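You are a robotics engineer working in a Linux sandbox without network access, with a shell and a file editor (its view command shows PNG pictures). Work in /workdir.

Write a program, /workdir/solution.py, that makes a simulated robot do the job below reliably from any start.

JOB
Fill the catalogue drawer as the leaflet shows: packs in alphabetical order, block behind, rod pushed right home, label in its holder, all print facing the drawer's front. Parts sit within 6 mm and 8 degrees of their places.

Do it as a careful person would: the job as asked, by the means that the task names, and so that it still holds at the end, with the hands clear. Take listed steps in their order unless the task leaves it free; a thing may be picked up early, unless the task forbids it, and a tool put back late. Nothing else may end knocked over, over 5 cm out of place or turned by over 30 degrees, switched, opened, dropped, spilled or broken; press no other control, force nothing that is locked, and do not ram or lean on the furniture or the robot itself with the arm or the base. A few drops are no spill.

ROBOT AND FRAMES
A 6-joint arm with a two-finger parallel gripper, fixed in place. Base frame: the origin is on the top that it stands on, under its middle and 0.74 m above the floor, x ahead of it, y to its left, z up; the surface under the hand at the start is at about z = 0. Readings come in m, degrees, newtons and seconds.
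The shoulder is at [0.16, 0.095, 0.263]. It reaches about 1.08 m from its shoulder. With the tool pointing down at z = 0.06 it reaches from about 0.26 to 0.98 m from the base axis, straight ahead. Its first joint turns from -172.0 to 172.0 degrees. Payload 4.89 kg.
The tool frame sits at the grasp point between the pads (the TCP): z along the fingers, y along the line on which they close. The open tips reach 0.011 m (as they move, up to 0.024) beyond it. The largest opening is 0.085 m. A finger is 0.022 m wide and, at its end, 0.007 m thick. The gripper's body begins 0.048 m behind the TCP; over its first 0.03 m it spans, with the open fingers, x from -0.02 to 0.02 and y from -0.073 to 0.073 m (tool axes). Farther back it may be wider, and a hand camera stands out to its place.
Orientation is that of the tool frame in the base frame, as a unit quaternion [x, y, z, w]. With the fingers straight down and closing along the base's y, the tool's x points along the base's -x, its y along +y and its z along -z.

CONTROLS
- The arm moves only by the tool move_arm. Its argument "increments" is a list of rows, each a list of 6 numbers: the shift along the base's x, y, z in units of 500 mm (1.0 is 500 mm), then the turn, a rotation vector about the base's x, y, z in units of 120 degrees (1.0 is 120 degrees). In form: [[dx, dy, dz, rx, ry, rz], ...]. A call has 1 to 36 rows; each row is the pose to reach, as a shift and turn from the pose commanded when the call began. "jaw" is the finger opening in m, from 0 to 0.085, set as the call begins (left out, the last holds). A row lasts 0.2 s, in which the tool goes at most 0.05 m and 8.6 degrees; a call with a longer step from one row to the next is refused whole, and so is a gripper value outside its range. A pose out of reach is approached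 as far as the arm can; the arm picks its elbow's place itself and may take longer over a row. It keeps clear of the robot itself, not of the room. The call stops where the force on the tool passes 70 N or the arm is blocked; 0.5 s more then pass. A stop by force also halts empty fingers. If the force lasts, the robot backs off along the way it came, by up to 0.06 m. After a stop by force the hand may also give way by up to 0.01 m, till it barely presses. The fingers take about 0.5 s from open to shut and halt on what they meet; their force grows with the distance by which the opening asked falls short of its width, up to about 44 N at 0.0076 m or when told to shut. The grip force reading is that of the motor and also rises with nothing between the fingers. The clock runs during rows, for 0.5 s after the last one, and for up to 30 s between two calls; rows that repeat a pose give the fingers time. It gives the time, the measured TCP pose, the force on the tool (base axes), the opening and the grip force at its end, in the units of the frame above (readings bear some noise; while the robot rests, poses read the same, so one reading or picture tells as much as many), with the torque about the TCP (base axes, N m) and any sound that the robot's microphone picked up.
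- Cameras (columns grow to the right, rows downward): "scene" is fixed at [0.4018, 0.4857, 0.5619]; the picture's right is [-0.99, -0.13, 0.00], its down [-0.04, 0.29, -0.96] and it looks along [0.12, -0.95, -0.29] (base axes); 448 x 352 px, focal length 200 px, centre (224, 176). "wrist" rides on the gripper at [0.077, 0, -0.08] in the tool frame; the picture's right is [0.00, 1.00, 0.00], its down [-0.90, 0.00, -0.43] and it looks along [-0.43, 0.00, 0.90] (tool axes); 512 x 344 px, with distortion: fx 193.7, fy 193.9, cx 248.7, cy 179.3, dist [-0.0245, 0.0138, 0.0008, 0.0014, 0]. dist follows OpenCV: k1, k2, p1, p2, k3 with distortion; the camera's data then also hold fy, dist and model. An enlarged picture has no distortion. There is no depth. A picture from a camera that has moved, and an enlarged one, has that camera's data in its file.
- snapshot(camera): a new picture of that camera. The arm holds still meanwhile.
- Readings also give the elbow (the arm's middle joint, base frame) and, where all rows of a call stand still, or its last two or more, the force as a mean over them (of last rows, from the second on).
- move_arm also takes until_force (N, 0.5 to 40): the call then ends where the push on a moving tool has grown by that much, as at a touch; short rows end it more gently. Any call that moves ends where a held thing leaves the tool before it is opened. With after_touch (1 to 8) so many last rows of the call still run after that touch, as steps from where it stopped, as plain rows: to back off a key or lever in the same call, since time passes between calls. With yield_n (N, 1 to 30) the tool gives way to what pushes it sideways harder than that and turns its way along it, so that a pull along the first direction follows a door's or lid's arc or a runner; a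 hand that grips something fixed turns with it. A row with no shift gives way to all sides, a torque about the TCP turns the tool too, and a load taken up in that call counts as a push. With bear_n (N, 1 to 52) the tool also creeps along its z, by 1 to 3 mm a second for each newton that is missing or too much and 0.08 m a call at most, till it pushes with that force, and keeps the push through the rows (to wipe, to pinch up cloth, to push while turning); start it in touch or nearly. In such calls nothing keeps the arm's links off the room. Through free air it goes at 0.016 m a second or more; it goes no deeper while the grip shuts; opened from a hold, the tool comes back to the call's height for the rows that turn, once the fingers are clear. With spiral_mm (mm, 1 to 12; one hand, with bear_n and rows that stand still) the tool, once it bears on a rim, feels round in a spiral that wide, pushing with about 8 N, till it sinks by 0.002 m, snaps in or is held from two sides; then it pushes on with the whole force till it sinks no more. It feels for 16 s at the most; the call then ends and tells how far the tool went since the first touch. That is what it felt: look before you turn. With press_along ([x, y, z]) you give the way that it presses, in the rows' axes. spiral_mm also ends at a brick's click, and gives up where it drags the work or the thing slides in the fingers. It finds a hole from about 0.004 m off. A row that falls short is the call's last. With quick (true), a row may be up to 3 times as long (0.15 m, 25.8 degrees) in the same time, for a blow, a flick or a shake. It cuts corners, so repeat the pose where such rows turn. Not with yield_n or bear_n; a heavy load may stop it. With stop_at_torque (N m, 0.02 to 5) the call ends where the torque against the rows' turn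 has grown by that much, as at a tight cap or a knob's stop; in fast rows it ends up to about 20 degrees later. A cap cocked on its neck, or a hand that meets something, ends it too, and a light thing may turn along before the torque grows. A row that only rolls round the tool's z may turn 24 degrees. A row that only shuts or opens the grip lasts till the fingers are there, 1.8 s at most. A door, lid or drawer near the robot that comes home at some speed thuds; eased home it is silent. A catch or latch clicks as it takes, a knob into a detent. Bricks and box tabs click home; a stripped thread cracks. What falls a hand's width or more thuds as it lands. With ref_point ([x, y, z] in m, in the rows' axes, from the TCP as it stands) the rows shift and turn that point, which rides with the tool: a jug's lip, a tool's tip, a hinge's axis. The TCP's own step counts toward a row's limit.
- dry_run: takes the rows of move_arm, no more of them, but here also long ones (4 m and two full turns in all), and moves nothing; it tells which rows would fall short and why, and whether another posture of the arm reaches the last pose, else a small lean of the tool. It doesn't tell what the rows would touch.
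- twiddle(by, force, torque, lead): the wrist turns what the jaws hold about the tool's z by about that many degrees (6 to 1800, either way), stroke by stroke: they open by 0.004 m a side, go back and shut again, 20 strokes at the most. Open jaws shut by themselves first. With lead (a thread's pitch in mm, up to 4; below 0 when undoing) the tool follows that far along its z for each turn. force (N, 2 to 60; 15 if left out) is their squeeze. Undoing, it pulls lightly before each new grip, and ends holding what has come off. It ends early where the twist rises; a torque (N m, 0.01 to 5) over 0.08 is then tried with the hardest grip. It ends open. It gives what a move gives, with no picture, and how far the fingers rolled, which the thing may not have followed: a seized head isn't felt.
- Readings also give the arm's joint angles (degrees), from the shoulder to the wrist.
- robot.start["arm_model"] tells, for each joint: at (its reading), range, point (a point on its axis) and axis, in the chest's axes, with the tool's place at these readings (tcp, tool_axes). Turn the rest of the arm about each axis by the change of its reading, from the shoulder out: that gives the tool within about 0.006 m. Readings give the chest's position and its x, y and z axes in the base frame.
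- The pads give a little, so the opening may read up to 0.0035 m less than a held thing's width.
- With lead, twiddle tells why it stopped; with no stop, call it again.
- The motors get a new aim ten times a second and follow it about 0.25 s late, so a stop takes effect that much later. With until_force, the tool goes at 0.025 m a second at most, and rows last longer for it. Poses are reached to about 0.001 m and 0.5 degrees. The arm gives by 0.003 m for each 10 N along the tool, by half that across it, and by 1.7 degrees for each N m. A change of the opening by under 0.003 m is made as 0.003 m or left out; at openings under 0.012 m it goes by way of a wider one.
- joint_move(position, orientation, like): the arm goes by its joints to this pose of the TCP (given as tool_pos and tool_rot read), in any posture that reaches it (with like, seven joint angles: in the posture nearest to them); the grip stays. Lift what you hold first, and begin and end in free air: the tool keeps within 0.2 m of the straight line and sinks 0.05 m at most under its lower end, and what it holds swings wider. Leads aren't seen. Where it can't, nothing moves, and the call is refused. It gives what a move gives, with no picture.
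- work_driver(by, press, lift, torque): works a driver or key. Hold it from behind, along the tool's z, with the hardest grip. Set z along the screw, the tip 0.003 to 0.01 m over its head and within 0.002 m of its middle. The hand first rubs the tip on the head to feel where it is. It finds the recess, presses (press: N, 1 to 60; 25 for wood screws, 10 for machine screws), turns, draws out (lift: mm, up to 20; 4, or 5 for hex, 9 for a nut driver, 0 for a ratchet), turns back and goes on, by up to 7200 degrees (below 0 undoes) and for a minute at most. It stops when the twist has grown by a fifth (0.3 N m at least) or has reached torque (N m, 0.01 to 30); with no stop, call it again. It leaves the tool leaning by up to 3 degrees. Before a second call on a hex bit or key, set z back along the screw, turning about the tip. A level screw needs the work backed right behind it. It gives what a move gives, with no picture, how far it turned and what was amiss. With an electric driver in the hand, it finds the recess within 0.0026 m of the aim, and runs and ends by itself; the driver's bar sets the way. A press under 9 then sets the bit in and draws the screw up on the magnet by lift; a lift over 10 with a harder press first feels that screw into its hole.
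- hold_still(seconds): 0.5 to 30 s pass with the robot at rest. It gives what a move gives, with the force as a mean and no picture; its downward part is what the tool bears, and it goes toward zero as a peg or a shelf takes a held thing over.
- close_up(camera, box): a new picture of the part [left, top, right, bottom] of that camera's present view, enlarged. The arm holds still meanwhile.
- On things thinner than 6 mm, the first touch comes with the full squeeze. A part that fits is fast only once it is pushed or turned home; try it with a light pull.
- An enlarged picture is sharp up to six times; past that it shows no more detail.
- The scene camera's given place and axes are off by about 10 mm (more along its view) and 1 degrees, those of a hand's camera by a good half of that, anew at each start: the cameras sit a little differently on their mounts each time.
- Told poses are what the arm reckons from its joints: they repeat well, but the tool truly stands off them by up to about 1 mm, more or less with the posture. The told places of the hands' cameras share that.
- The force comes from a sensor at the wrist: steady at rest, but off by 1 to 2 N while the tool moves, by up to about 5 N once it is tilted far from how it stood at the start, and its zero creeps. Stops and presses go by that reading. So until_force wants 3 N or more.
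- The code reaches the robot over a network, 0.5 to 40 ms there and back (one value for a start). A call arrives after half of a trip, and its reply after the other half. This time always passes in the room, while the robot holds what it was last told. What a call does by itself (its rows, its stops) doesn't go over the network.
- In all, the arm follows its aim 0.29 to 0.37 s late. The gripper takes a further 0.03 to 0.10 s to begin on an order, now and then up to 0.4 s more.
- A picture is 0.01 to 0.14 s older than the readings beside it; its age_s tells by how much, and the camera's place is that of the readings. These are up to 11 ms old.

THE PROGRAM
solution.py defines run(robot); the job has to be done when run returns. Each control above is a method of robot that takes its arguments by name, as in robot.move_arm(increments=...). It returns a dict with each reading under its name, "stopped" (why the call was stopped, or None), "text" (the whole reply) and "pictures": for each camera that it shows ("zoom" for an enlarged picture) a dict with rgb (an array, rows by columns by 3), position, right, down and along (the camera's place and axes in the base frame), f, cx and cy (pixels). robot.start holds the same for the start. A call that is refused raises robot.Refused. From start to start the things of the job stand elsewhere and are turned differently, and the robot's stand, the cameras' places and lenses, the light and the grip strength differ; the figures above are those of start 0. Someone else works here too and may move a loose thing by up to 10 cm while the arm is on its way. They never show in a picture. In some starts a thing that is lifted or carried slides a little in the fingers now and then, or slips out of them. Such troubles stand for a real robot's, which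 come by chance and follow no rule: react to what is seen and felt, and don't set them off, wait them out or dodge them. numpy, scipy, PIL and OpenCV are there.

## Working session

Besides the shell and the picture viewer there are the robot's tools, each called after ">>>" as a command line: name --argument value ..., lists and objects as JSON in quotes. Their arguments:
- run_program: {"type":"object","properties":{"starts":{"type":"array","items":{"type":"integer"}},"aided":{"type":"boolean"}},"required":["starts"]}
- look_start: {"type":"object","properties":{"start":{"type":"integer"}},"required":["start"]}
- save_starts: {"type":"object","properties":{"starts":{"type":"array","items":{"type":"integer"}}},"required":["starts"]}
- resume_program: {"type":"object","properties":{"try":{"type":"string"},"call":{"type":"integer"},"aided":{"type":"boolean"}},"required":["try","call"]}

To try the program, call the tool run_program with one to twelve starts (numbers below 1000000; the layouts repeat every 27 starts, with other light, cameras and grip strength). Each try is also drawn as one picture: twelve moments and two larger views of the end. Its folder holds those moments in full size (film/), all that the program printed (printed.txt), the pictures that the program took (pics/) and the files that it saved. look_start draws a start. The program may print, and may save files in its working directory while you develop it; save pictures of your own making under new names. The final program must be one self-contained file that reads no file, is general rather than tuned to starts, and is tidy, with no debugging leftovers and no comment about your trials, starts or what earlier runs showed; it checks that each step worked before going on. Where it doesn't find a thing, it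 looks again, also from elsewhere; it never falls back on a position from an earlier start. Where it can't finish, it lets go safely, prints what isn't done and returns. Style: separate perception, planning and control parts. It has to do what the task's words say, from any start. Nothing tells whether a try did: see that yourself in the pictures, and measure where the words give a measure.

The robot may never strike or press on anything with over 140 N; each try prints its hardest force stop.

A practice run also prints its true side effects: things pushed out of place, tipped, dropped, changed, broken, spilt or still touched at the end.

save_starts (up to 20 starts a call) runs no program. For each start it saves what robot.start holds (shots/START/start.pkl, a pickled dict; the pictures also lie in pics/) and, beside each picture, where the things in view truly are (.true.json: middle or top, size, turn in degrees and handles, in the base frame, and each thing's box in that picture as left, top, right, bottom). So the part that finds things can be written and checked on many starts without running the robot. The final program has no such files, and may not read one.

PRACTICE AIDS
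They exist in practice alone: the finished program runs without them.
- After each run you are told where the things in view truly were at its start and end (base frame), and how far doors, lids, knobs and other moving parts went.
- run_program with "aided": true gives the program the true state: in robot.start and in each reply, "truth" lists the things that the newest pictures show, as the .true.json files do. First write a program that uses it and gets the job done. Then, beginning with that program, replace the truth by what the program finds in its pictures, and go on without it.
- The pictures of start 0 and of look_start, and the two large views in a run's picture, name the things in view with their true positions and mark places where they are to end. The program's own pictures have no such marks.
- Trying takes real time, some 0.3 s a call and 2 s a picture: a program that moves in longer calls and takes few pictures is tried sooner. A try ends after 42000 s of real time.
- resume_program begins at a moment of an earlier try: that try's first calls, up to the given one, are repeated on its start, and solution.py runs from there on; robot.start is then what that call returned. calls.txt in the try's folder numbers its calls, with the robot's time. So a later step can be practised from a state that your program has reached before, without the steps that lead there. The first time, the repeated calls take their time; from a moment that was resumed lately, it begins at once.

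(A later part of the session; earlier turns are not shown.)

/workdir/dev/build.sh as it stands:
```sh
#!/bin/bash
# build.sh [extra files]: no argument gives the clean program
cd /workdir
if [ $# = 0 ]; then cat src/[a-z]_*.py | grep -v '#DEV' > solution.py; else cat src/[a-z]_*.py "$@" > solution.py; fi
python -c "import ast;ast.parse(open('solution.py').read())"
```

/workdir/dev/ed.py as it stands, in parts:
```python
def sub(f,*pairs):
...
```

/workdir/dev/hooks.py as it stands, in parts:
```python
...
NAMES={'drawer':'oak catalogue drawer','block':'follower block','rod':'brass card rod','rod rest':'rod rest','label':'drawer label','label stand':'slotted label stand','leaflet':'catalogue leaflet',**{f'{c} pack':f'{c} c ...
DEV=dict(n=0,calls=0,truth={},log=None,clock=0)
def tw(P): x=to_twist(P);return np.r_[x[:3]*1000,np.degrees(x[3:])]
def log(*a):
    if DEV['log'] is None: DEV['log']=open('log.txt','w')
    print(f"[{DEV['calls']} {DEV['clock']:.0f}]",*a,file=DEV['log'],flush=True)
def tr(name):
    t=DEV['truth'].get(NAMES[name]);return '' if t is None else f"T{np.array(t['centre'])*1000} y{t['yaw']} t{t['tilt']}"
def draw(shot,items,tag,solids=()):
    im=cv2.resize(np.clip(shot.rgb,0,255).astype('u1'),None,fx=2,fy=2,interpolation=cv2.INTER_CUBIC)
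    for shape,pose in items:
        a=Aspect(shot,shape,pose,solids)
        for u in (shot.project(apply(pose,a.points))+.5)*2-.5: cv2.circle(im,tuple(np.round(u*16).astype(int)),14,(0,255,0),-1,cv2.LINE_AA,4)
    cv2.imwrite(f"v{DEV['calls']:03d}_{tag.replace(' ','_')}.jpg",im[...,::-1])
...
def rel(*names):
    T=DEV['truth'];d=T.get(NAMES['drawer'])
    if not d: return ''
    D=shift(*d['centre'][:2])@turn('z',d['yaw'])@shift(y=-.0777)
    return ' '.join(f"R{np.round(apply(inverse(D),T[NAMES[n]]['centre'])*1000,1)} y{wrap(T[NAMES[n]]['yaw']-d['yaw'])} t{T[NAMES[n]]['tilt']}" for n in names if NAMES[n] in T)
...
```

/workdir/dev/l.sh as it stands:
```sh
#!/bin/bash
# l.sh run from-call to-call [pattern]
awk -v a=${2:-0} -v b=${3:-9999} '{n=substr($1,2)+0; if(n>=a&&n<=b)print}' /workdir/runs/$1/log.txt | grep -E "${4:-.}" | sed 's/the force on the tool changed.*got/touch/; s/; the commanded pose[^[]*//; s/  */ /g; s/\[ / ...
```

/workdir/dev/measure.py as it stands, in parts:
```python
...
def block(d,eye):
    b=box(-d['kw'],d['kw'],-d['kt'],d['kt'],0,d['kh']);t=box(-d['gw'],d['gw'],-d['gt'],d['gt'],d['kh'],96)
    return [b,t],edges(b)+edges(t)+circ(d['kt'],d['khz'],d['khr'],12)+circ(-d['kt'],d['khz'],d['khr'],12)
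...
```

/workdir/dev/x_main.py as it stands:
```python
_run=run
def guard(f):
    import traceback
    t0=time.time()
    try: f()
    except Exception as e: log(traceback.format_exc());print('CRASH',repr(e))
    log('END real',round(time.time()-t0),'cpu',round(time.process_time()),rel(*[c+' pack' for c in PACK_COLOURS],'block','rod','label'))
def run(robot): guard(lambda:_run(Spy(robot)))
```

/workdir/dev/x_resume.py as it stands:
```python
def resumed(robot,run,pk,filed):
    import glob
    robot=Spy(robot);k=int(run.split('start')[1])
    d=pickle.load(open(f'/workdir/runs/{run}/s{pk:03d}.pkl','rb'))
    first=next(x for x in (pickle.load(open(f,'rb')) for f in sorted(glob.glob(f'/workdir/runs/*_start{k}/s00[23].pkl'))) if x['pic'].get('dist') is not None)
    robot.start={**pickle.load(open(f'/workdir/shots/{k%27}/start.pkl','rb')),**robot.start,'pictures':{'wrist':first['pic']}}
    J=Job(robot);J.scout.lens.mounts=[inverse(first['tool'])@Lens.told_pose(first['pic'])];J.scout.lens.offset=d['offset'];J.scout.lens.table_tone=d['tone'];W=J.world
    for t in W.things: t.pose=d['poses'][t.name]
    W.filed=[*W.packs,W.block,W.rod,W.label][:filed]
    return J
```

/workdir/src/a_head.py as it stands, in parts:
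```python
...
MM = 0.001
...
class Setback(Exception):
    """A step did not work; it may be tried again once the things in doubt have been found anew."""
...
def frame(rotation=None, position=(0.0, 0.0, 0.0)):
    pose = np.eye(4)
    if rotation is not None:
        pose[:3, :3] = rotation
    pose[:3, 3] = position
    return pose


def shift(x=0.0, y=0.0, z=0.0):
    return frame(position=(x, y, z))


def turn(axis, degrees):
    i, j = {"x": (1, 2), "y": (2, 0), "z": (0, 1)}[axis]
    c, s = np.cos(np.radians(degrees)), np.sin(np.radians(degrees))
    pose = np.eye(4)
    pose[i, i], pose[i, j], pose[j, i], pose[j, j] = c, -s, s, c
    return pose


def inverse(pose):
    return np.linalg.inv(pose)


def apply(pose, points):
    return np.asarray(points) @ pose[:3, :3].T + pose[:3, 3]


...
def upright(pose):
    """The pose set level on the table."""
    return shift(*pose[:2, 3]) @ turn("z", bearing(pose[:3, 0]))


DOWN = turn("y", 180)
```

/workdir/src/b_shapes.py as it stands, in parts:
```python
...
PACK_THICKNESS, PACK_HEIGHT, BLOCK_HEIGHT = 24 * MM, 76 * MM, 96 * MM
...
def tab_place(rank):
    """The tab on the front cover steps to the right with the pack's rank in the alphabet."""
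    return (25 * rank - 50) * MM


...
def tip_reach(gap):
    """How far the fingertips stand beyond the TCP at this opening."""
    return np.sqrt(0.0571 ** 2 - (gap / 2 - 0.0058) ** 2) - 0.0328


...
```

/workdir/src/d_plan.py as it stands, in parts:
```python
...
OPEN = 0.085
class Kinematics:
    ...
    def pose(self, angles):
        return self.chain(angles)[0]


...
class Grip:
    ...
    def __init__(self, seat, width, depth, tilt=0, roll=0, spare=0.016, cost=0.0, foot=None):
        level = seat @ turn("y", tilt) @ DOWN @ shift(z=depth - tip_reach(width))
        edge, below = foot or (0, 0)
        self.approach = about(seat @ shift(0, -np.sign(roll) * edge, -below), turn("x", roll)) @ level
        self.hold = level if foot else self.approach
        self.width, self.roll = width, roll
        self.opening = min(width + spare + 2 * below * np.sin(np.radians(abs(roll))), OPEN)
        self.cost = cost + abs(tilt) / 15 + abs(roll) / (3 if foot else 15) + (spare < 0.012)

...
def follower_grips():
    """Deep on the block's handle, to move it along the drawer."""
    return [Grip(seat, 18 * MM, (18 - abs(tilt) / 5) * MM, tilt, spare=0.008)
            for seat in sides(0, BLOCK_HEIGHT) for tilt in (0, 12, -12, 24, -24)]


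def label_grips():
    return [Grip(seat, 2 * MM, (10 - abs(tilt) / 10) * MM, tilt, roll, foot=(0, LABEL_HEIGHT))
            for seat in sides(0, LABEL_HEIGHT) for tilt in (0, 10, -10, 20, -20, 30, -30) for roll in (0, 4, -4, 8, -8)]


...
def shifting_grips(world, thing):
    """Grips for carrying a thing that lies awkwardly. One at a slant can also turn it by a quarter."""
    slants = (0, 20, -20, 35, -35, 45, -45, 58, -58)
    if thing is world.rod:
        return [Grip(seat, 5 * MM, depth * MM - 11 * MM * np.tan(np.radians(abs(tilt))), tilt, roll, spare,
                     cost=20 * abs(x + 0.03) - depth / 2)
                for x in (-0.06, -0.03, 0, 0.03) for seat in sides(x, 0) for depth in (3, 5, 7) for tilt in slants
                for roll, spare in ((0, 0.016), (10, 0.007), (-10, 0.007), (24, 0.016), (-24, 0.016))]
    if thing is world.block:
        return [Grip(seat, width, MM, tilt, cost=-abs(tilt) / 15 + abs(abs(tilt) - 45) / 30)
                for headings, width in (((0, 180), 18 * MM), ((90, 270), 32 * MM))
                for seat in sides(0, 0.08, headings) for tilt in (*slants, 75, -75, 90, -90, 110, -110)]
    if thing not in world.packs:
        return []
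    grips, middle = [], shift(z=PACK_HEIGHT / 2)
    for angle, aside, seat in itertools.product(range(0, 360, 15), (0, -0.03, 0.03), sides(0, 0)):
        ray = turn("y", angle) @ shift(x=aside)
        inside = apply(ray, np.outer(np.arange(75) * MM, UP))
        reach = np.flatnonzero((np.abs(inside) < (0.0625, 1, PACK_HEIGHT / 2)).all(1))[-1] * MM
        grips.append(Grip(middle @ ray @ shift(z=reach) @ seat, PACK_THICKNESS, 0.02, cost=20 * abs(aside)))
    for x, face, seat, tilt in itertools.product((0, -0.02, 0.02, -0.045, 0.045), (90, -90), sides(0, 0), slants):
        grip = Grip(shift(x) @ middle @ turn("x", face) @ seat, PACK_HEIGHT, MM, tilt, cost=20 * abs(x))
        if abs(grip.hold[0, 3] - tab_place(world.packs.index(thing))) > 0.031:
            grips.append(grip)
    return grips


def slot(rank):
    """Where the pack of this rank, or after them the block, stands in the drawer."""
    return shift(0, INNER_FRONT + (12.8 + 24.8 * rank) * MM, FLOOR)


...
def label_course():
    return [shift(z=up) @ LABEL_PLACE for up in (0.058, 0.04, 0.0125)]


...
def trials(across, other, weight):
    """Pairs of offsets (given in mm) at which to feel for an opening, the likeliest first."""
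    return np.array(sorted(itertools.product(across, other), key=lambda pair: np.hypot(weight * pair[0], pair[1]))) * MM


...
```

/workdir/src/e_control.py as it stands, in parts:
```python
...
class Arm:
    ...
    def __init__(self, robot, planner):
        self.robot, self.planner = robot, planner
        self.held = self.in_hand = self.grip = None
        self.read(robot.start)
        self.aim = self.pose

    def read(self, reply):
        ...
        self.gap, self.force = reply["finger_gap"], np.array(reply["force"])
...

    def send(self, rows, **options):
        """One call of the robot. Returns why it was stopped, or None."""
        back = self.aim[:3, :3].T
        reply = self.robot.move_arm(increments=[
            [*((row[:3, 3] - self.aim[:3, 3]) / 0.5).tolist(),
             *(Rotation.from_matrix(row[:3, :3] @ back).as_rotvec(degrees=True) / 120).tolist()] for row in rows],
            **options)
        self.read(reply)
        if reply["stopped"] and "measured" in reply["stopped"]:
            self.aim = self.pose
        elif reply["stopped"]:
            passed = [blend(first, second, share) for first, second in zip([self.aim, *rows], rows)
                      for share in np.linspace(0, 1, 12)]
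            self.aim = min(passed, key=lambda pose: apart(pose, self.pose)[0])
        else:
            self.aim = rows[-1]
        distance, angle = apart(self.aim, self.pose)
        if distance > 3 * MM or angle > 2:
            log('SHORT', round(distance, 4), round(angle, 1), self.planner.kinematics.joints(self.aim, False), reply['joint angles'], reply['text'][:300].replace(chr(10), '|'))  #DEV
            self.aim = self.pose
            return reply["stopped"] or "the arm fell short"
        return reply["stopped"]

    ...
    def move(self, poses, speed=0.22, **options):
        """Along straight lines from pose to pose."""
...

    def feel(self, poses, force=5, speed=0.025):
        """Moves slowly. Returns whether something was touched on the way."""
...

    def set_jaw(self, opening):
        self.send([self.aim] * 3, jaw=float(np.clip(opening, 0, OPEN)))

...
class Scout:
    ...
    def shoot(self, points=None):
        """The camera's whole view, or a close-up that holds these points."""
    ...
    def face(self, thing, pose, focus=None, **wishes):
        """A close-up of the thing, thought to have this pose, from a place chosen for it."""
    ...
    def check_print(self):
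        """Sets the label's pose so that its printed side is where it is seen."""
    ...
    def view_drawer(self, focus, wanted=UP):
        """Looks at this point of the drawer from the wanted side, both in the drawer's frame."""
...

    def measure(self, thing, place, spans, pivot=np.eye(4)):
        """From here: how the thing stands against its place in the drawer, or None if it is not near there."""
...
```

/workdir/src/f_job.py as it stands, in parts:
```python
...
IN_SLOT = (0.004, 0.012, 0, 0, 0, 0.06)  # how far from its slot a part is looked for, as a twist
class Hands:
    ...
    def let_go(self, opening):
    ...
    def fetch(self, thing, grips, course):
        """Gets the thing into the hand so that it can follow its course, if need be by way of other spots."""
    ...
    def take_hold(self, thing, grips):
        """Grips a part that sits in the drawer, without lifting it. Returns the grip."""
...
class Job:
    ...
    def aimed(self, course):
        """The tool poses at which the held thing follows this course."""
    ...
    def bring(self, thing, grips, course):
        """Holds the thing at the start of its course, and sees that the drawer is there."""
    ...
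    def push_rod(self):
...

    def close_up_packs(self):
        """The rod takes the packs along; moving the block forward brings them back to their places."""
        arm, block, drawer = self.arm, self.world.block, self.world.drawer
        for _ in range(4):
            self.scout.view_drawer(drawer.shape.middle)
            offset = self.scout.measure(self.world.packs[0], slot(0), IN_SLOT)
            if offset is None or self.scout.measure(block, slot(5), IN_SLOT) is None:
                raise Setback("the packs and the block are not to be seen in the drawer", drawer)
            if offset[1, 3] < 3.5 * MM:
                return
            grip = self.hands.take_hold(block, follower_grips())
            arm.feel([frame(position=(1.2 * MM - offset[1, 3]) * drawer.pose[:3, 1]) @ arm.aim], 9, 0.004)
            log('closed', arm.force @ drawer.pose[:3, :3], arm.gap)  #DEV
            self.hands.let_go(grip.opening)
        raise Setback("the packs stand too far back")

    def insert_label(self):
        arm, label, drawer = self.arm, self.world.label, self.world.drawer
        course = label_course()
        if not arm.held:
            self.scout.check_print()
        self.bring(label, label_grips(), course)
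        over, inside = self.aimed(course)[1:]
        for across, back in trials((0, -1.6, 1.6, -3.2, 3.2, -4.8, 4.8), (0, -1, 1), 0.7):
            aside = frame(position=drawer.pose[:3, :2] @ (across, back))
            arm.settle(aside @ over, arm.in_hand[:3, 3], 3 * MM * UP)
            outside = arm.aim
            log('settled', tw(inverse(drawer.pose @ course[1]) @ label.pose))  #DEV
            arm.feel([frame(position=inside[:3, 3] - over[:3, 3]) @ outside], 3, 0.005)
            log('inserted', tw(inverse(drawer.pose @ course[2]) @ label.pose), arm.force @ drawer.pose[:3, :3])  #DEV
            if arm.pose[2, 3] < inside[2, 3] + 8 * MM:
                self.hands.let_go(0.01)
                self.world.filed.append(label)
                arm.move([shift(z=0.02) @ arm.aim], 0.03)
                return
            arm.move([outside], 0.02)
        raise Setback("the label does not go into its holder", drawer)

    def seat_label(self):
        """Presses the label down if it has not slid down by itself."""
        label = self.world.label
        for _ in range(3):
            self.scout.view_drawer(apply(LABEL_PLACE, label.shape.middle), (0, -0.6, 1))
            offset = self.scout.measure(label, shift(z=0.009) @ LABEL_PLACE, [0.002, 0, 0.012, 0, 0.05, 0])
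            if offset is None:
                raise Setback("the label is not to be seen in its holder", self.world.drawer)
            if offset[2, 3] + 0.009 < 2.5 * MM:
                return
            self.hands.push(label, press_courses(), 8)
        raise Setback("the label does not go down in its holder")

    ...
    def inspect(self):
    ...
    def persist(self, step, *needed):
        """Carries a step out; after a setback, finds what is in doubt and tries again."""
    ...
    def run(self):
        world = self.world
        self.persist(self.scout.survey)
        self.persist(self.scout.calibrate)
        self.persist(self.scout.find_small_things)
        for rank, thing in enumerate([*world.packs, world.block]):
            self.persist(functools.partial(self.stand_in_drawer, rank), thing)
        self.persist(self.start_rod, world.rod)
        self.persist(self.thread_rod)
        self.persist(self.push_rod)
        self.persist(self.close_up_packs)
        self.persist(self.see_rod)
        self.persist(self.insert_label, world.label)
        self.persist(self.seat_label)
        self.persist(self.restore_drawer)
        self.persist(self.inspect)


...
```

View /workdir/pics/m.png

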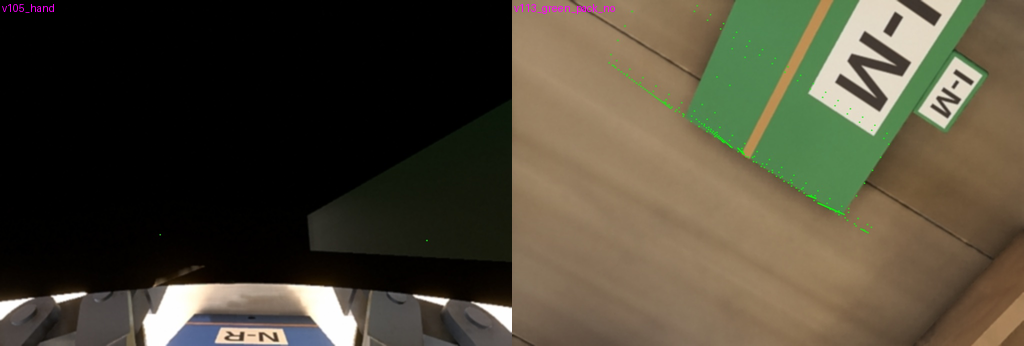

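```bash
cd /workdir && cat > /tmp/x.py <<'EOF'
def run(robot):
    J=resumed(robot,'024_start9',241,7);W=J.world;arm=J.arm
    def f():
        J.push_rod();J.inspect()
        label,drawer=W.label,W.drawer;course=label_course();J.scout.check_print();J.bring(label,label_grips(),course)
        over,inside=J.aimed(course)[1:];ax=drawer.pose[:3,:2]
        for x0,y0 in ((2.2,-1.5),(0,-2),(-1.5,1.5),(0,0)):
            A=frame(position=ax@(x0,y0)*MM);arm.move([A@over],0.02)
            t=arm.feel([A@inside],3,0.006);log('first',x0,y0,t,tw(inverse(drawer.pose@course[2])@label.pose))
            for r in (1.5,2.5,3.5):
                if arm.pose[2,3]<inside[2,3]+.011: break
                c=arm.aim
                rows=[frame(position=ax@(r*np.sin(a),min(r,2.2)*np.sin(2*a))*MM)@c for a in np.linspace(0,2*np.pi,17)[1:]]
                s=arm.send(rows,bear_n=4);log('rub',r,s,tw(inverse(drawer.pose@course[2])@label.pose),arm.force,DEV['reply']['text'][-500:].replace('\n','|') if r==1.5 and x0>2 else '')
                arm.aim=arm.pose
            arm.move([shift(z=over[2,3]-arm.aim[2,3])@arm.aim],0.02);J.scout.shoot();log(rel('label'),tr('drawer'),apply(inverse(drawer.pose),label.middle)*1000)
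    guard(f)
EOF
dev/build.sh dev/hooks.py dev/x_resume.py /tmp/x.py; sed -i 's/^_run=run$/_run=run/' dev/x_main.py; dev/build.sh dev/hooks.py dev/x_main.py dev/x_resume.py /tmp/x.py; grep -h -B3 'slipped out' runs/02*/log.txt | grep -E 'gripped|left the tool|slipped' | sed 's/  */ /g; s/the held thing left the tool.*\] \[/[/; s/SETBACK//' | cut -c1-90 | tr '\n' ' '
```

```text
[73 157] gripped green pack 0.0237 [-0.6 -0.4 -0.1] [75 164] STOP stopped in row 15: [0.3496, 0.5132, 0.2182] 0.0 [75 164]  the green pack slipped out of the fingers [129 279] gripped block 0.0179 [0.2 0.1 0.1] [130 283] STOP stopped in row 14: [0.8092, -0.2941, 0.2263] 0.0 [130 283]  the block slipped out of the fingers [92 192] gripped blue pack 0.0237 [-0.1 -0.5 0.3] [94 197] STOP stopped in row 7: [0.1693, 0.6356, 0.2089] 0.0 [94 197]  the blue pack slipped out of the fingers [157 336] gripped rod 0.0047 [ 0.8 0.1 -0.2] [158 340] STOP stopped in row 14: [0.1658, 0.1655, 0.1501] 0.0 [158 340]  the rod slipped out of the fingers [100 189] gripped blue pack 0.0237 [-0.4 -0.1 2.2] [101 192] STOP stopped in row 11: [0.188, 0.7214, 0.1729] 0.0 [101 192]  the blue pack slipped out of the fingers [492 951]  the label slipped out of the fingers  raise Setback(f"the {lost.name} slipped out of the fingers", lost) <run_path>.Setback: the label slipped out of the fingers [43 91] gripped red pack 0.0237 [0. 0.2 0.1] [44 94] STOP stopped in row 14: [0.2881, -0.4139, 0.2043] 0.0 [44 94]  the red pack slipped out of the fingers [53 110] gripped red pack 0.0237 [ 0.3 -0.1 0.2] [54 113] STOP stopped in row 12: [0.2881, -0.4109, 0.1888] 0.0 [54 113]  the red pack slipped out of the fingers [127 255] gripped block 0.0179 [ 0.6 -0.4 0.2] [129 260] STOP stopped in row 8: [0.3052, 0.6056, 0.2333] 0.0 [129 260]  the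 block slipped out of the fingers [41 91] gripped red pack 0.0237 [-0.3 0.6 0.5] [42 92] STOP stopped in row 6: [0.282, -0.5063, 0.1118] 0.0 [42 92]  the red pack slipped out of the fingers [60 124] gripped yellow pack 0.0235 [0.2 0.2 0.1] [61 127] STOP stopped in row 13: [0.892, -0.1599, 0.1922] 0.0 [61 127]  the yellow pack slipped out of the fingers [49 98] gripped red pack 0.0238 [-0.7 0.1 1.9] [50 101] STOP stopped in row 9: [0.4894, 0.2708, 0.1333] 0.0 [50 101]  the red pack slipped out of the fingers [60 120] gripped red pack 0.0241 [-0.9 0.4 5. ] [61 123] STOP stopped in row 12: [0.4894, 0.2709, 0.1801] 0.0 [61 123]  the red pack slipped out of the fingers [88 182] gripped yellow pack 0.0238 [-0.6 -0.3 1.6] [89 185] STOP stopped in row 14: [0.1777, 0.8618, 0.2061] 0.0 [89 185]  the yellow pack slipped out of the fingers [77 166] gripped green pack 0.0237 [-0.4 1. 0.4] [79 173] STOP stopped in row 13: [0.5993, -0.2727, 0.2139] 0.0 [79 173]  the green pack slipped out of the fingers [40 85] gripped red pack 0.0235 [0.7 0.6 0.5] [42 90] STOP stopped in row 4: [0.4248, -0.3426, 0.2089] 0.0 [42 90]  the red pack slipped out of the fingers [51 106] gripped red pack 0.0235 [-0.6 0.3 1. ] [52 109] STOP stopped in row 10: [0.3973, -0.3639, 0.1487] 0.0 [52 109]  the red pack slipped out of the fingers [84 179] STOP stopped in row 35: [0.5136, -0.2327, 0.1056] 0.0 [84 179]  the yellow pack slipped out of the fingers 
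```

>>> resume_program --try "024_start9" --call 239 --aided true

```text
start 9: the program ran to its end; ended at 618 s after 52 calls; force stops 0; side effects: file label is still touched; picture: runs/025_start9/film.png
truly, at the start (base frame, m): oak catalogue drawer middle [0.516, -0.233, 0.048], turned -94.0 degrees; red card pack middle [0.392, -0.372, 0.046], turned -167.0 degrees; yellow card pack middle [0.892, -0.16, 0.046], turned -167.0 degrees; green card pack middle [0.815, -0.431, 0.046], turned 157.0 degrees; blue card pack middle [0.745, -0.172, 0.046], turned 37.0 degrees; purple card pack middle [0.91, -0.27, 0.046], turned 156.0 degrees; follower block middle [0.704, -0.32, 0.048], turned 153.0 degrees; brass card rod middle [0.26, -0.29, 0.02], turned -71.0 degrees; drawer label middle [0.279, -0.455, 0.022], turned -175.0 degrees; rod rest middle [0.259, -0.29, 0.012], turned -161.0 degrees; slotted label stand middle [0.279, -0.455, 0.007], turned -175.0 degrees
truly, at the end (base frame, m): oak catalogue drawer middle [0.521, -0.233, 0.048], turned -94.0 degrees; red card pack middle [0.477, -0.229, 0.052], turned -94.0 degrees; yellow card pack middle [0.501, -0.232, 0.052], turned -94.0 degrees; green card pack middle [0.526, -0.233, 0.052], turned -94.0 degrees; blue card pack middle [0.55, -0.235, 0.052], turned -94.0 degrees; purple card pack middle [0.574, -0.238, 0.052], turned -94.0 degrees; follower block middle [0.598, -0.239, 0.054], turned 86.0 degrees; brass card rod middle [0.522, -0.233, 0.017], turned -94.0 degrees; drawer label middle [0.443, -0.228, 0.121], turned -94.0 degrees; rod rest middle [0.259, -0.29, 0.012], turned -161.0 degrees; slotted label stand middle [0.279, -0.455, 0.007], turned -175.0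 degrees; catalogue leaflet middle [0.67, -0.601, 0.133], turned -175.0 degrees
```

```bash
cd /workdir && grep -vE 'STOP|accept' runs/025_start9/log.txt | sed 's/  */ /g' | cut -c1-640 | grep -v END
```

```text
[4 521] pushed [ 0.77 -5.46 1.3 ] [-0.67 -0.08 -0.75 0.2 0.11 -0.15]
[9 530] measure rod 0.48 [-0.14 1.27 0.01 -0. -0. 0.31] R[-0.1 78.7 17. ] y0.0 t0
[12 532] measure red pack 0.66 [-1.5 3.4 -0.04 -0. -0. 0.08] R[-1. 34.5 52. ] y0.0 t0
[13 532] measure yellow pack 0.72 [ 1.05 2.69 -0.01 -0. -0. 0.09] R[ 0.3 58.7 52. ] y0.0 t0
[14 532] measure green pack 0.68 [-0.65 2.57 -0.01 -0. 0. 0.12] R[-0.3 82.7 52. ] y0.0 t0
[15 532] measure blue pack 0.67 [-1.21 2.23 -0.04 -0. -0. 0.05] R[ -0.1 107.8 52. ] y0.0 t0
[16 532] measure purple pack 0.64 [ 0.62 1.44 0.01 -0. -0. 0.14] R[ 1.2 131.9 52. ] y0.0 t0
[17 532] measure block 0.32 [-0.3 1.73 0.02 -0. -0. -0.95] R[ 0.5 155.9 54. ] y-180.0 t0
[24 550] gripped label 0.0021 [-0.3 0.1 0.1]
[29 562] first 2.2 -1.5 True [ 1.55 -1.55 17.01 0.12 0.04 0.03]
[30 566] rub 1.5 None [ 1.5 -1.76 16.91 0.13 -0.13 0.03] [0.2 2. 4.1] clock: 565.7|tool_pos: [0.4405, -0.2281, 0.1414]|tool_rot: [0.731, 0.683, -0.001, 0.002]|force: [0.2, 2.0, 4.1]|moment: [-0.11, 0.07, -0.03]|finger_gap: 0.0021|grasp_force: 29.6|joint angles: [-48.5, 9.4, 0.0, 130.4, 140.0, 90.0, 45.4]|elbow: [0.1109, -0.0471, 0.682]|joints allow a turn about the tool's z of: [130.0, -220.0]|chest position: [-0.0001, -0.0002, 0.263]|chest axes: [[1.0, 0.0, 0.0001], [0.0, 1.0, 0.0], [-0.0001, 0.0, 1.0]]
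[31 570] SHORT 0.0034 0.5 [-48.44 9.34 130.46 140.04 90.11 45.45] [-48.6, 9.8, 0.0, 130.4, 140.2, 89.7, 45.4] clock: 569.5|tool_pos: [0.441, -0.228, 0.138]|tool_rot: [0.731, 0.682, 0.003, 0.0]|force: [0.9, 2.8, 1.2]|moment: [0.04, -0.05, -0.02]|finger_gap: 0.0021|grasp_force: 29.5|joint angles: [-48.6, 9.8, 0.0, 130.4, 140.2, 89.7, 45.4]|elbow: [0.1131, -0.0499, 0.682]|joints allow a turn about the tool's z
[31 570] rub 2.5 the arm fell short [ 0.96 -1.14 13.51 0.27 0.37 -0.05] [0.9 2.8 1.2] 
[32 573] SHORT 0.0084 0.3 [-48.64 9.84 130.5 140.33 89.66 45.33] [-48.6, 11.0, 0.0, 130.9, 141.9, 89.9, 45.4] clock: 573.4|tool_pos: [0.4408, -0.2285, 0.1296]|tool_rot: [0.731, 0.683, 0.001, 0.001]|force: [-0.3, 1.5, -0.3]|moment: [0.01, 0.01, -0.02]|finger_gap: 0.0021|grasp_force: 29.7|joint angles: [-48.6, 11.0, 0.0, 130.9, 141.9, 89.9, 45.4]|elbow: [0.1189, -0.056, 0.68]|joints allow a turn about the too
[32 573] rub 3.5 the arm fell short [ 1.68 -1.36 5.11 0.2 0.12 0.03] [-0.3 1.5 -0.3] 
[34 576] R[ 0.6 -2.5 122. ] y0.0 t0 T[ 521. -234. 48.] y-94.0 t0 [ 2.17 -2.85 121.41]
[36 580] first 0 -2 True [ 0.21 -1.67 16.01 -0.28 -0.06 0.03]
[37 584] SHORT 0.0099 0.3 [-48.32 9.42 130.5 139.98 90.11 45.6 ] [-48.2, 10.9, 0.0, 130.8, 141.6, 90.3, 45.7] clock: 584.0|tool_pos: [0.4406, -0.227, 0.1306]|tool_rot: [0.731, 0.683, -0.003, -0.001]|force: [1.1, -0.2, 0.8]|moment: [-0.11, -0.06, 0.03]|finger_gap: 0.0021|grasp_force: 29.6|joint angles: [-48.2, 10.9, 0.0, 130.8, 141.6, 90.3, 45.7]|elbow: [0.1191, -0.055, 0.6801]|joints allow a turn about the 
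[37 584] rub 1.5 the arm fell short [ 0.34 -2.05 6.11 -0.28 -0.06 0.03] [ 1.1 -0.2 0.8] 
[39 586] R[ -0.4 -2.5 121. ] y0.0 t0 T[ 521. -234. 48.] y-94.0 t0 [ 0.3 -3.54 120.51]
[41 590] first -1.5 1.5 True [-1.4 2.09 18.12 0.28 0.04 0.03]
[42 594] rub 1.5 None [-1.96 1.89 18.02 0.2 0.12 0.03] [-1. 0.3 3.6] 
[43 598] rub 2.5 None [-1.37 1.56 18.02 0.12 0.04 0.03] [-1.1 1.1 2.7] 
[44 602] rub 3.5 None [-1.77 1.63 17.92 0.12 0.04 0.03] [-1.5 1.6 5.9] 
[46 604] R[ -2.6 0.3 121. ] y0.0 t0 T[ 521. -234. 48.] y-94.0 t0 [ -1.95 -0.38 120.12]
[48 608] first 0 0 True [ 0.19 0.8 17.92 0.28 0.04 0.03]
[49 611] SHORT 0.0057 0.1 [-48.13 9.37 130.12 139.55 90.11 45.79] [-48.2, 10.1, 0.0, 130.5, 140.8, 90.0, 45.7] clock: 611.4|tool_pos: [0.4422, -0.2267, 0.1367]|tool_rot: [0.731, 0.683, 0.0, 0.001]|force: [-0.7, -1.0, 0.0]|moment: [0.04, 0.01, 0.02]|finger_gap: 0.0021|grasp_force: 29.6|joint angles: [-48.2, 10.1, 0.0, 130.5, 140.8, 90.0, 45.7]|elbow: [0.115, -0.0509, 0.681]|joints allow a turn about the tool'
[49 611] rub 1.5 the arm fell short [-0.15 -0.16 12.21 0.12 0.04 0.03] [-0.7 -1. 0. ] 
[50 615] SHORT 0.0074 0.0 [-48.2 10.08 130.54 140.73 90. 45.68] [-48.3, 11.1, 0.0, 131.0, 142.2, 90.0, 45.6] clock: 615.3|tool_pos: [0.4417, -0.2268, 0.1293]|tool_rot: [0.731, 0.683, 0.0, 0.001]|force: [0.1, -0.1, 0.1]|moment: [0.02, 0.0, 0.0]|finger_gap: 0.0021|grasp_force: 29.5|joint angles: [-48.3, 11.1, 0.0, 131.0, 142.2, 90.0, 45.6]|elbow: [0.1201, -0.056, 0.6801]|joints allow a turn about the tool's 
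[50 615] rub 2.5 the arm fell short [-0.01 -0.64 4.81 0.12 0.04 0.03] [ 0.1 -0.1 0.1] 
[52 618] R[ 0.5 -0.5 121. ] y0.0 t0 T[ 521. -233. 48.] y-94.0 t0 [ 0.34 -1.63 120.21]
```

```bash
cd /workdir && grep SHORT runs/024_start13/log.txt | head -4 | sed 's/  */ /g' | cut -c1-270; dev/l.sh 024_start13 150 156 | grep -v SHORT
```

```text
[152 327] SHORT 0.0105 0.8 [ 56.79 73.36 28.32 113.04 86.06 -108.94] [56.7, 72.4, 0.0, 29.1, 113.7, 85.7, -109.1] clock: 327.2|tool_pos: [0.4479, 0.8675, 0.0988]|tool_rot: [0.986, -0.119, 0.013, -0.111]|force: [-1.8, -2.6, 12.6]|mean force: [-0.89, 2.53, 9.81]|moment: [
[154 332] SHORT 0.011 0.6 [ 56.46 67.54 32.01 111.65 85.65 -109.31] [56.6, 68.1, 0.0, 32.2, 111.9, 86.0, -109.3] clock: 331.9|tool_pos: [0.4445, 0.8563, 0.1345]|tool_rot: [0.987, -0.119, 0.014, -0.106]|force: [-0.5, 0.8, -0.1]|moment: [-0.1, -0.08, -0.04]|finger_gap: 0.
[163 349] SHORT 0.0099 0.6 [ 56.75 72.98 29.09 113.42 86.01 -109.15] [56.7, 72.2, 0.0, 29.5, 113.6, 85.9, -109.3] clock: 349.4|tool_pos: [0.4472, 0.8655, 0.0983]|tool_rot: [0.987, -0.118, 0.014, -0.109]|force: [-2.4, -0.4, 14.8]|mean force: [-1.68, 0.29, 11.75]|moment: 
[165 354] SHORT 0.0093 0.5 [ 56.49 67.18 32.65 111.76 85.84 -109.44] [56.5, 67.9, 0.0, 32.5, 111.7, 86.1, -109.5] clock: 354.1|tool_pos: [0.4445, 0.8549, 0.1362]|tool_rot: [0.987, -0.117, 0.014, -0.105]|force: [-0.2, 0.6, 0.4]|moment: [-0.08, -0.02, -0.03]|finger_gap: 0
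[152 327] gripped purple pack 0.0 [-1.8 -2.6 12.6]
[153 330] SETBACK the fingers missed the purple pack
[154 332] SETBACK the arm fell short
```

```bash
cd /workdir && cat > /tmp/e.py <<'EOF'
exec(open('dev/ed.py').read())
sub('src/e_control.py',
('''        if reply["stopped"] and "measured" in reply["stopped"]:''','''        if "bear_n" in options or reply["stopped"] and "measured" in reply["stopped"]:'''),
('''            self.aim = self.pose
            return reply["stopped"] or "the arm fell short"''','''            if np.linalg.norm(self.force) < 6:
                self.aim = self.pose
            return reply["stopped"] or "the arm fell short"'''),
('''    def set_jaw(self, opening):''','''    def rub(self, axes, reaches):
        """Bears down lightly and slides about in a figure of eight, this far along these two axes."""
        rows = [frame(position=axes @ (np.sin([2 * angle, angle]) * reaches)) @ self.aim
                for angle in np.linspace(0, 2 * np.pi, 21)[1:]]
        self.send(rows, bear_n=4, press_along=[0, 0, -1])

    def set_jaw(self, opening):'''))
sub('src/d_plan.py',
('''        level = seat @ turn("y", tilt) @ DOWN @ shift(z=depth - tip_reach(width))
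        edge, below = foot or (0, 0)
''','''        edge, below = foot or (0, 0)
        sway = below * np.sin(np.radians(abs(roll)))
        level = seat @ turn("y", tilt) @ DOWN @ shift(z=depth + 0.7 * sway - tip_reach(width))
'''),
('2 * below * np.sin(np.radians(abs(roll))), OPEN)','2 * sway, OPEN)'),
('''        if abs(grip.hold[0, 3] - tab_place(world.packs.index(thing))) > 0.031:
''','''        hangs_down = apply(inverse(grip.hold), thing.shape.corners)[:, 2].min() > -0.04
        if hangs_down and abs(grip.hold[0, 3] - tab_place(world.packs.index(thing))) > 0.031:
'''))
sub('src/f_job.py',
(('    def close_up_packs(self):','    def insert_label('),'''    def close_up_packs(self):
        """The rod takes the packs along; moving the block forward brings them back to their places."""
        arm, world, drawer = self.arm, self.world, self.world.drawer
        for slack in np.array([1.5, 2.5, 3.5, 4.5]) * MM:
            self.scout.view_drawer(drawer.shape.middle)
            first, last = (self.scout.measure(world.packs[rank], slot(rank), IN_SLOT) for rank in (0, 4))
            if first is None or last is None:
                raise Setback("the packs are not to be seen in the drawer", drawer)
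            if first[1, 3] < 4 * MM:
                return
            world.block.pose = drawer.pose @ slot(4) @ shift(y=last[1, 3] + PACK_THICKNESS)
            grip = self.hands.take_hold(world.block, follower_grips())
            arm.feel([frame(position=-(first[1, 3] + slack) * drawer.pose[:3, 1]) @ arm.aim], 9, 0.004)
            log('closed', arm.force @ drawer.pose[:3, :3], arm.gap)  #DEV
            self.hands.let_go(grip.opening)
            self.scout.view_drawer(drawer.shape.middle)
            self.push_rod()
        raise Setback("the packs stand too far back")

'''),
(('        for across, back in trials((0, -1.6','    def seat_label('),'''        axes = drawer.pose[:3, :2]
        for across, back in trials((0, -2.5, 2.5, -5, 5, -7.5, 7.5), (-1, -2.5), 0.7):
            aside = frame(position=axes @ (across, back))
            arm.move([aside @ over], 0.03)
            arm.feel([aside @ inside], 3, 0.006)
            for reach in np.array([2, 2.8, 1, 0]) * MM:
                log('inserted', tw(inverse(drawer.pose @ course[2]) @ label.pose), arm.force @ drawer.pose[:3, :3])  #DEV
                if arm.pose[2, 3] < inside[2, 3] + 13 * MM:
                    arm.feel([shift(z=inside[2, 3] - arm.aim[2, 3]) @ arm.aim], 5, 0.006)
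                if arm.pose[2, 3] < inside[2, 3] + 8 * MM:
                    self.hands.let_go(0.01)
                    self.world.filed.append(label)
                    arm.move([shift(z=0.02) @ arm.aim], 0.03)
                    return
                arm.rub(axes, (reach, reach))
            arm.move([shift(z=over[2, 3] - arm.aim[2, 3]) @ arm.aim], 0.02)
        raise Setback("the label does not go into its holder", drawer)

'''),
('        self.persist(self.see_rod)\n',''))
sub('src/d_plan.py',('(18 - abs(tilt) / 5) * MM, tilt, spare=0.008)','(18 - abs(tilt) / 5) * MM, tilt, spare=0.012)'))
EOF
python /tmp/e.py; cat > /tmp/x.py <<'EOF'
def run(robot):
    J=resumed(robot,'024_start9',241,7);W=J.world;arm=J.arm
    def f():
        label,drawer=W.label,W.drawer;course=label_course();J.scout.check_print();J.hands.fetch(label,label_grips(),course)
        arm.move([shift(.07,.03)@arm.aim]);J.hands.let_go(.03)
        P=upright(label.pose)
        for w in ((0,0,1),(.6,0,1)):
            s=J.scout.face(W.packs[0],shift(z=-.04)@P,wanted=w);draw(s,[],'flat');log(tr('label'),DEV['truth'][NAMES['label']])
    guard(f)
EOF
dev/build.sh dev/hooks.py dev/x_main.py dev/x_resume.py /tmp/x.py
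```

```text
(no output)
```

>>> resume_program --try "024_start9" --call 239 --aided true

```text
start 9: the program ran to its end; ended at 521 s after 8 calls; force stops 0; side effects: none; picture: runs/026_start9/film.png
truly, at the start (base frame, m): oak catalogue drawer middle [0.516, -0.233, 0.048], turned -94.0 degrees; red card pack middle [0.392, -0.372, 0.046], turned -167.0 degrees; yellow card pack middle [0.892, -0.16, 0.046], turned -167.0 degrees; green card pack middle [0.815, -0.431, 0.046], turned 157.0 degrees; blue card pack middle [0.745, -0.172, 0.046], turned 37.0 degrees; purple card pack middle [0.91, -0.27, 0.046], turned 156.0 degrees; follower block middle [0.704, -0.32, 0.048], turned 153.0 degrees; brass card rod middle [0.26, -0.29, 0.02], turned -71.0 degrees; drawer label middle [0.279, -0.455, 0.022], turned -175.0 degrees; rod rest middle [0.259, -0.29, 0.012], turned -161.0 degrees; slotted label stand middle [0.279, -0.455, 0.007], turned -175.0 degrees
truly, at the end (base frame, m): oak catalogue drawer middle [0.519, -0.233, 0.048], turned -94.0 degrees; red card pack middle [0.475, -0.229, 0.052], turned -94.0 degrees; yellow card pack middle [0.499, -0.232, 0.052], turned -94.0 degrees; green card pack middle [0.523, -0.234, 0.052], turned -94.0 degrees; blue card pack middle [0.547, -0.235, 0.052], turned -94.0 degrees; purple card pack middle [0.571, -0.238, 0.052], turned -94.0 degrees; follower block middle [0.595, -0.238, 0.054], turned 86.0 degrees; drawer label middle [0.279, -0.455, 0.022], turned -175.0 degrees; slotted label stand middle [0.279, -0.455, 0.007], turned -175.0 degrees; rod rest middle [0.259, -0.29, 0.012], turned -161.0 degrees; catalogue leaflet middle [0.67, -0.601, 0.133], turned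 -175.0 degrees
CRASH Setback('the label slipped out of the fingers')
```

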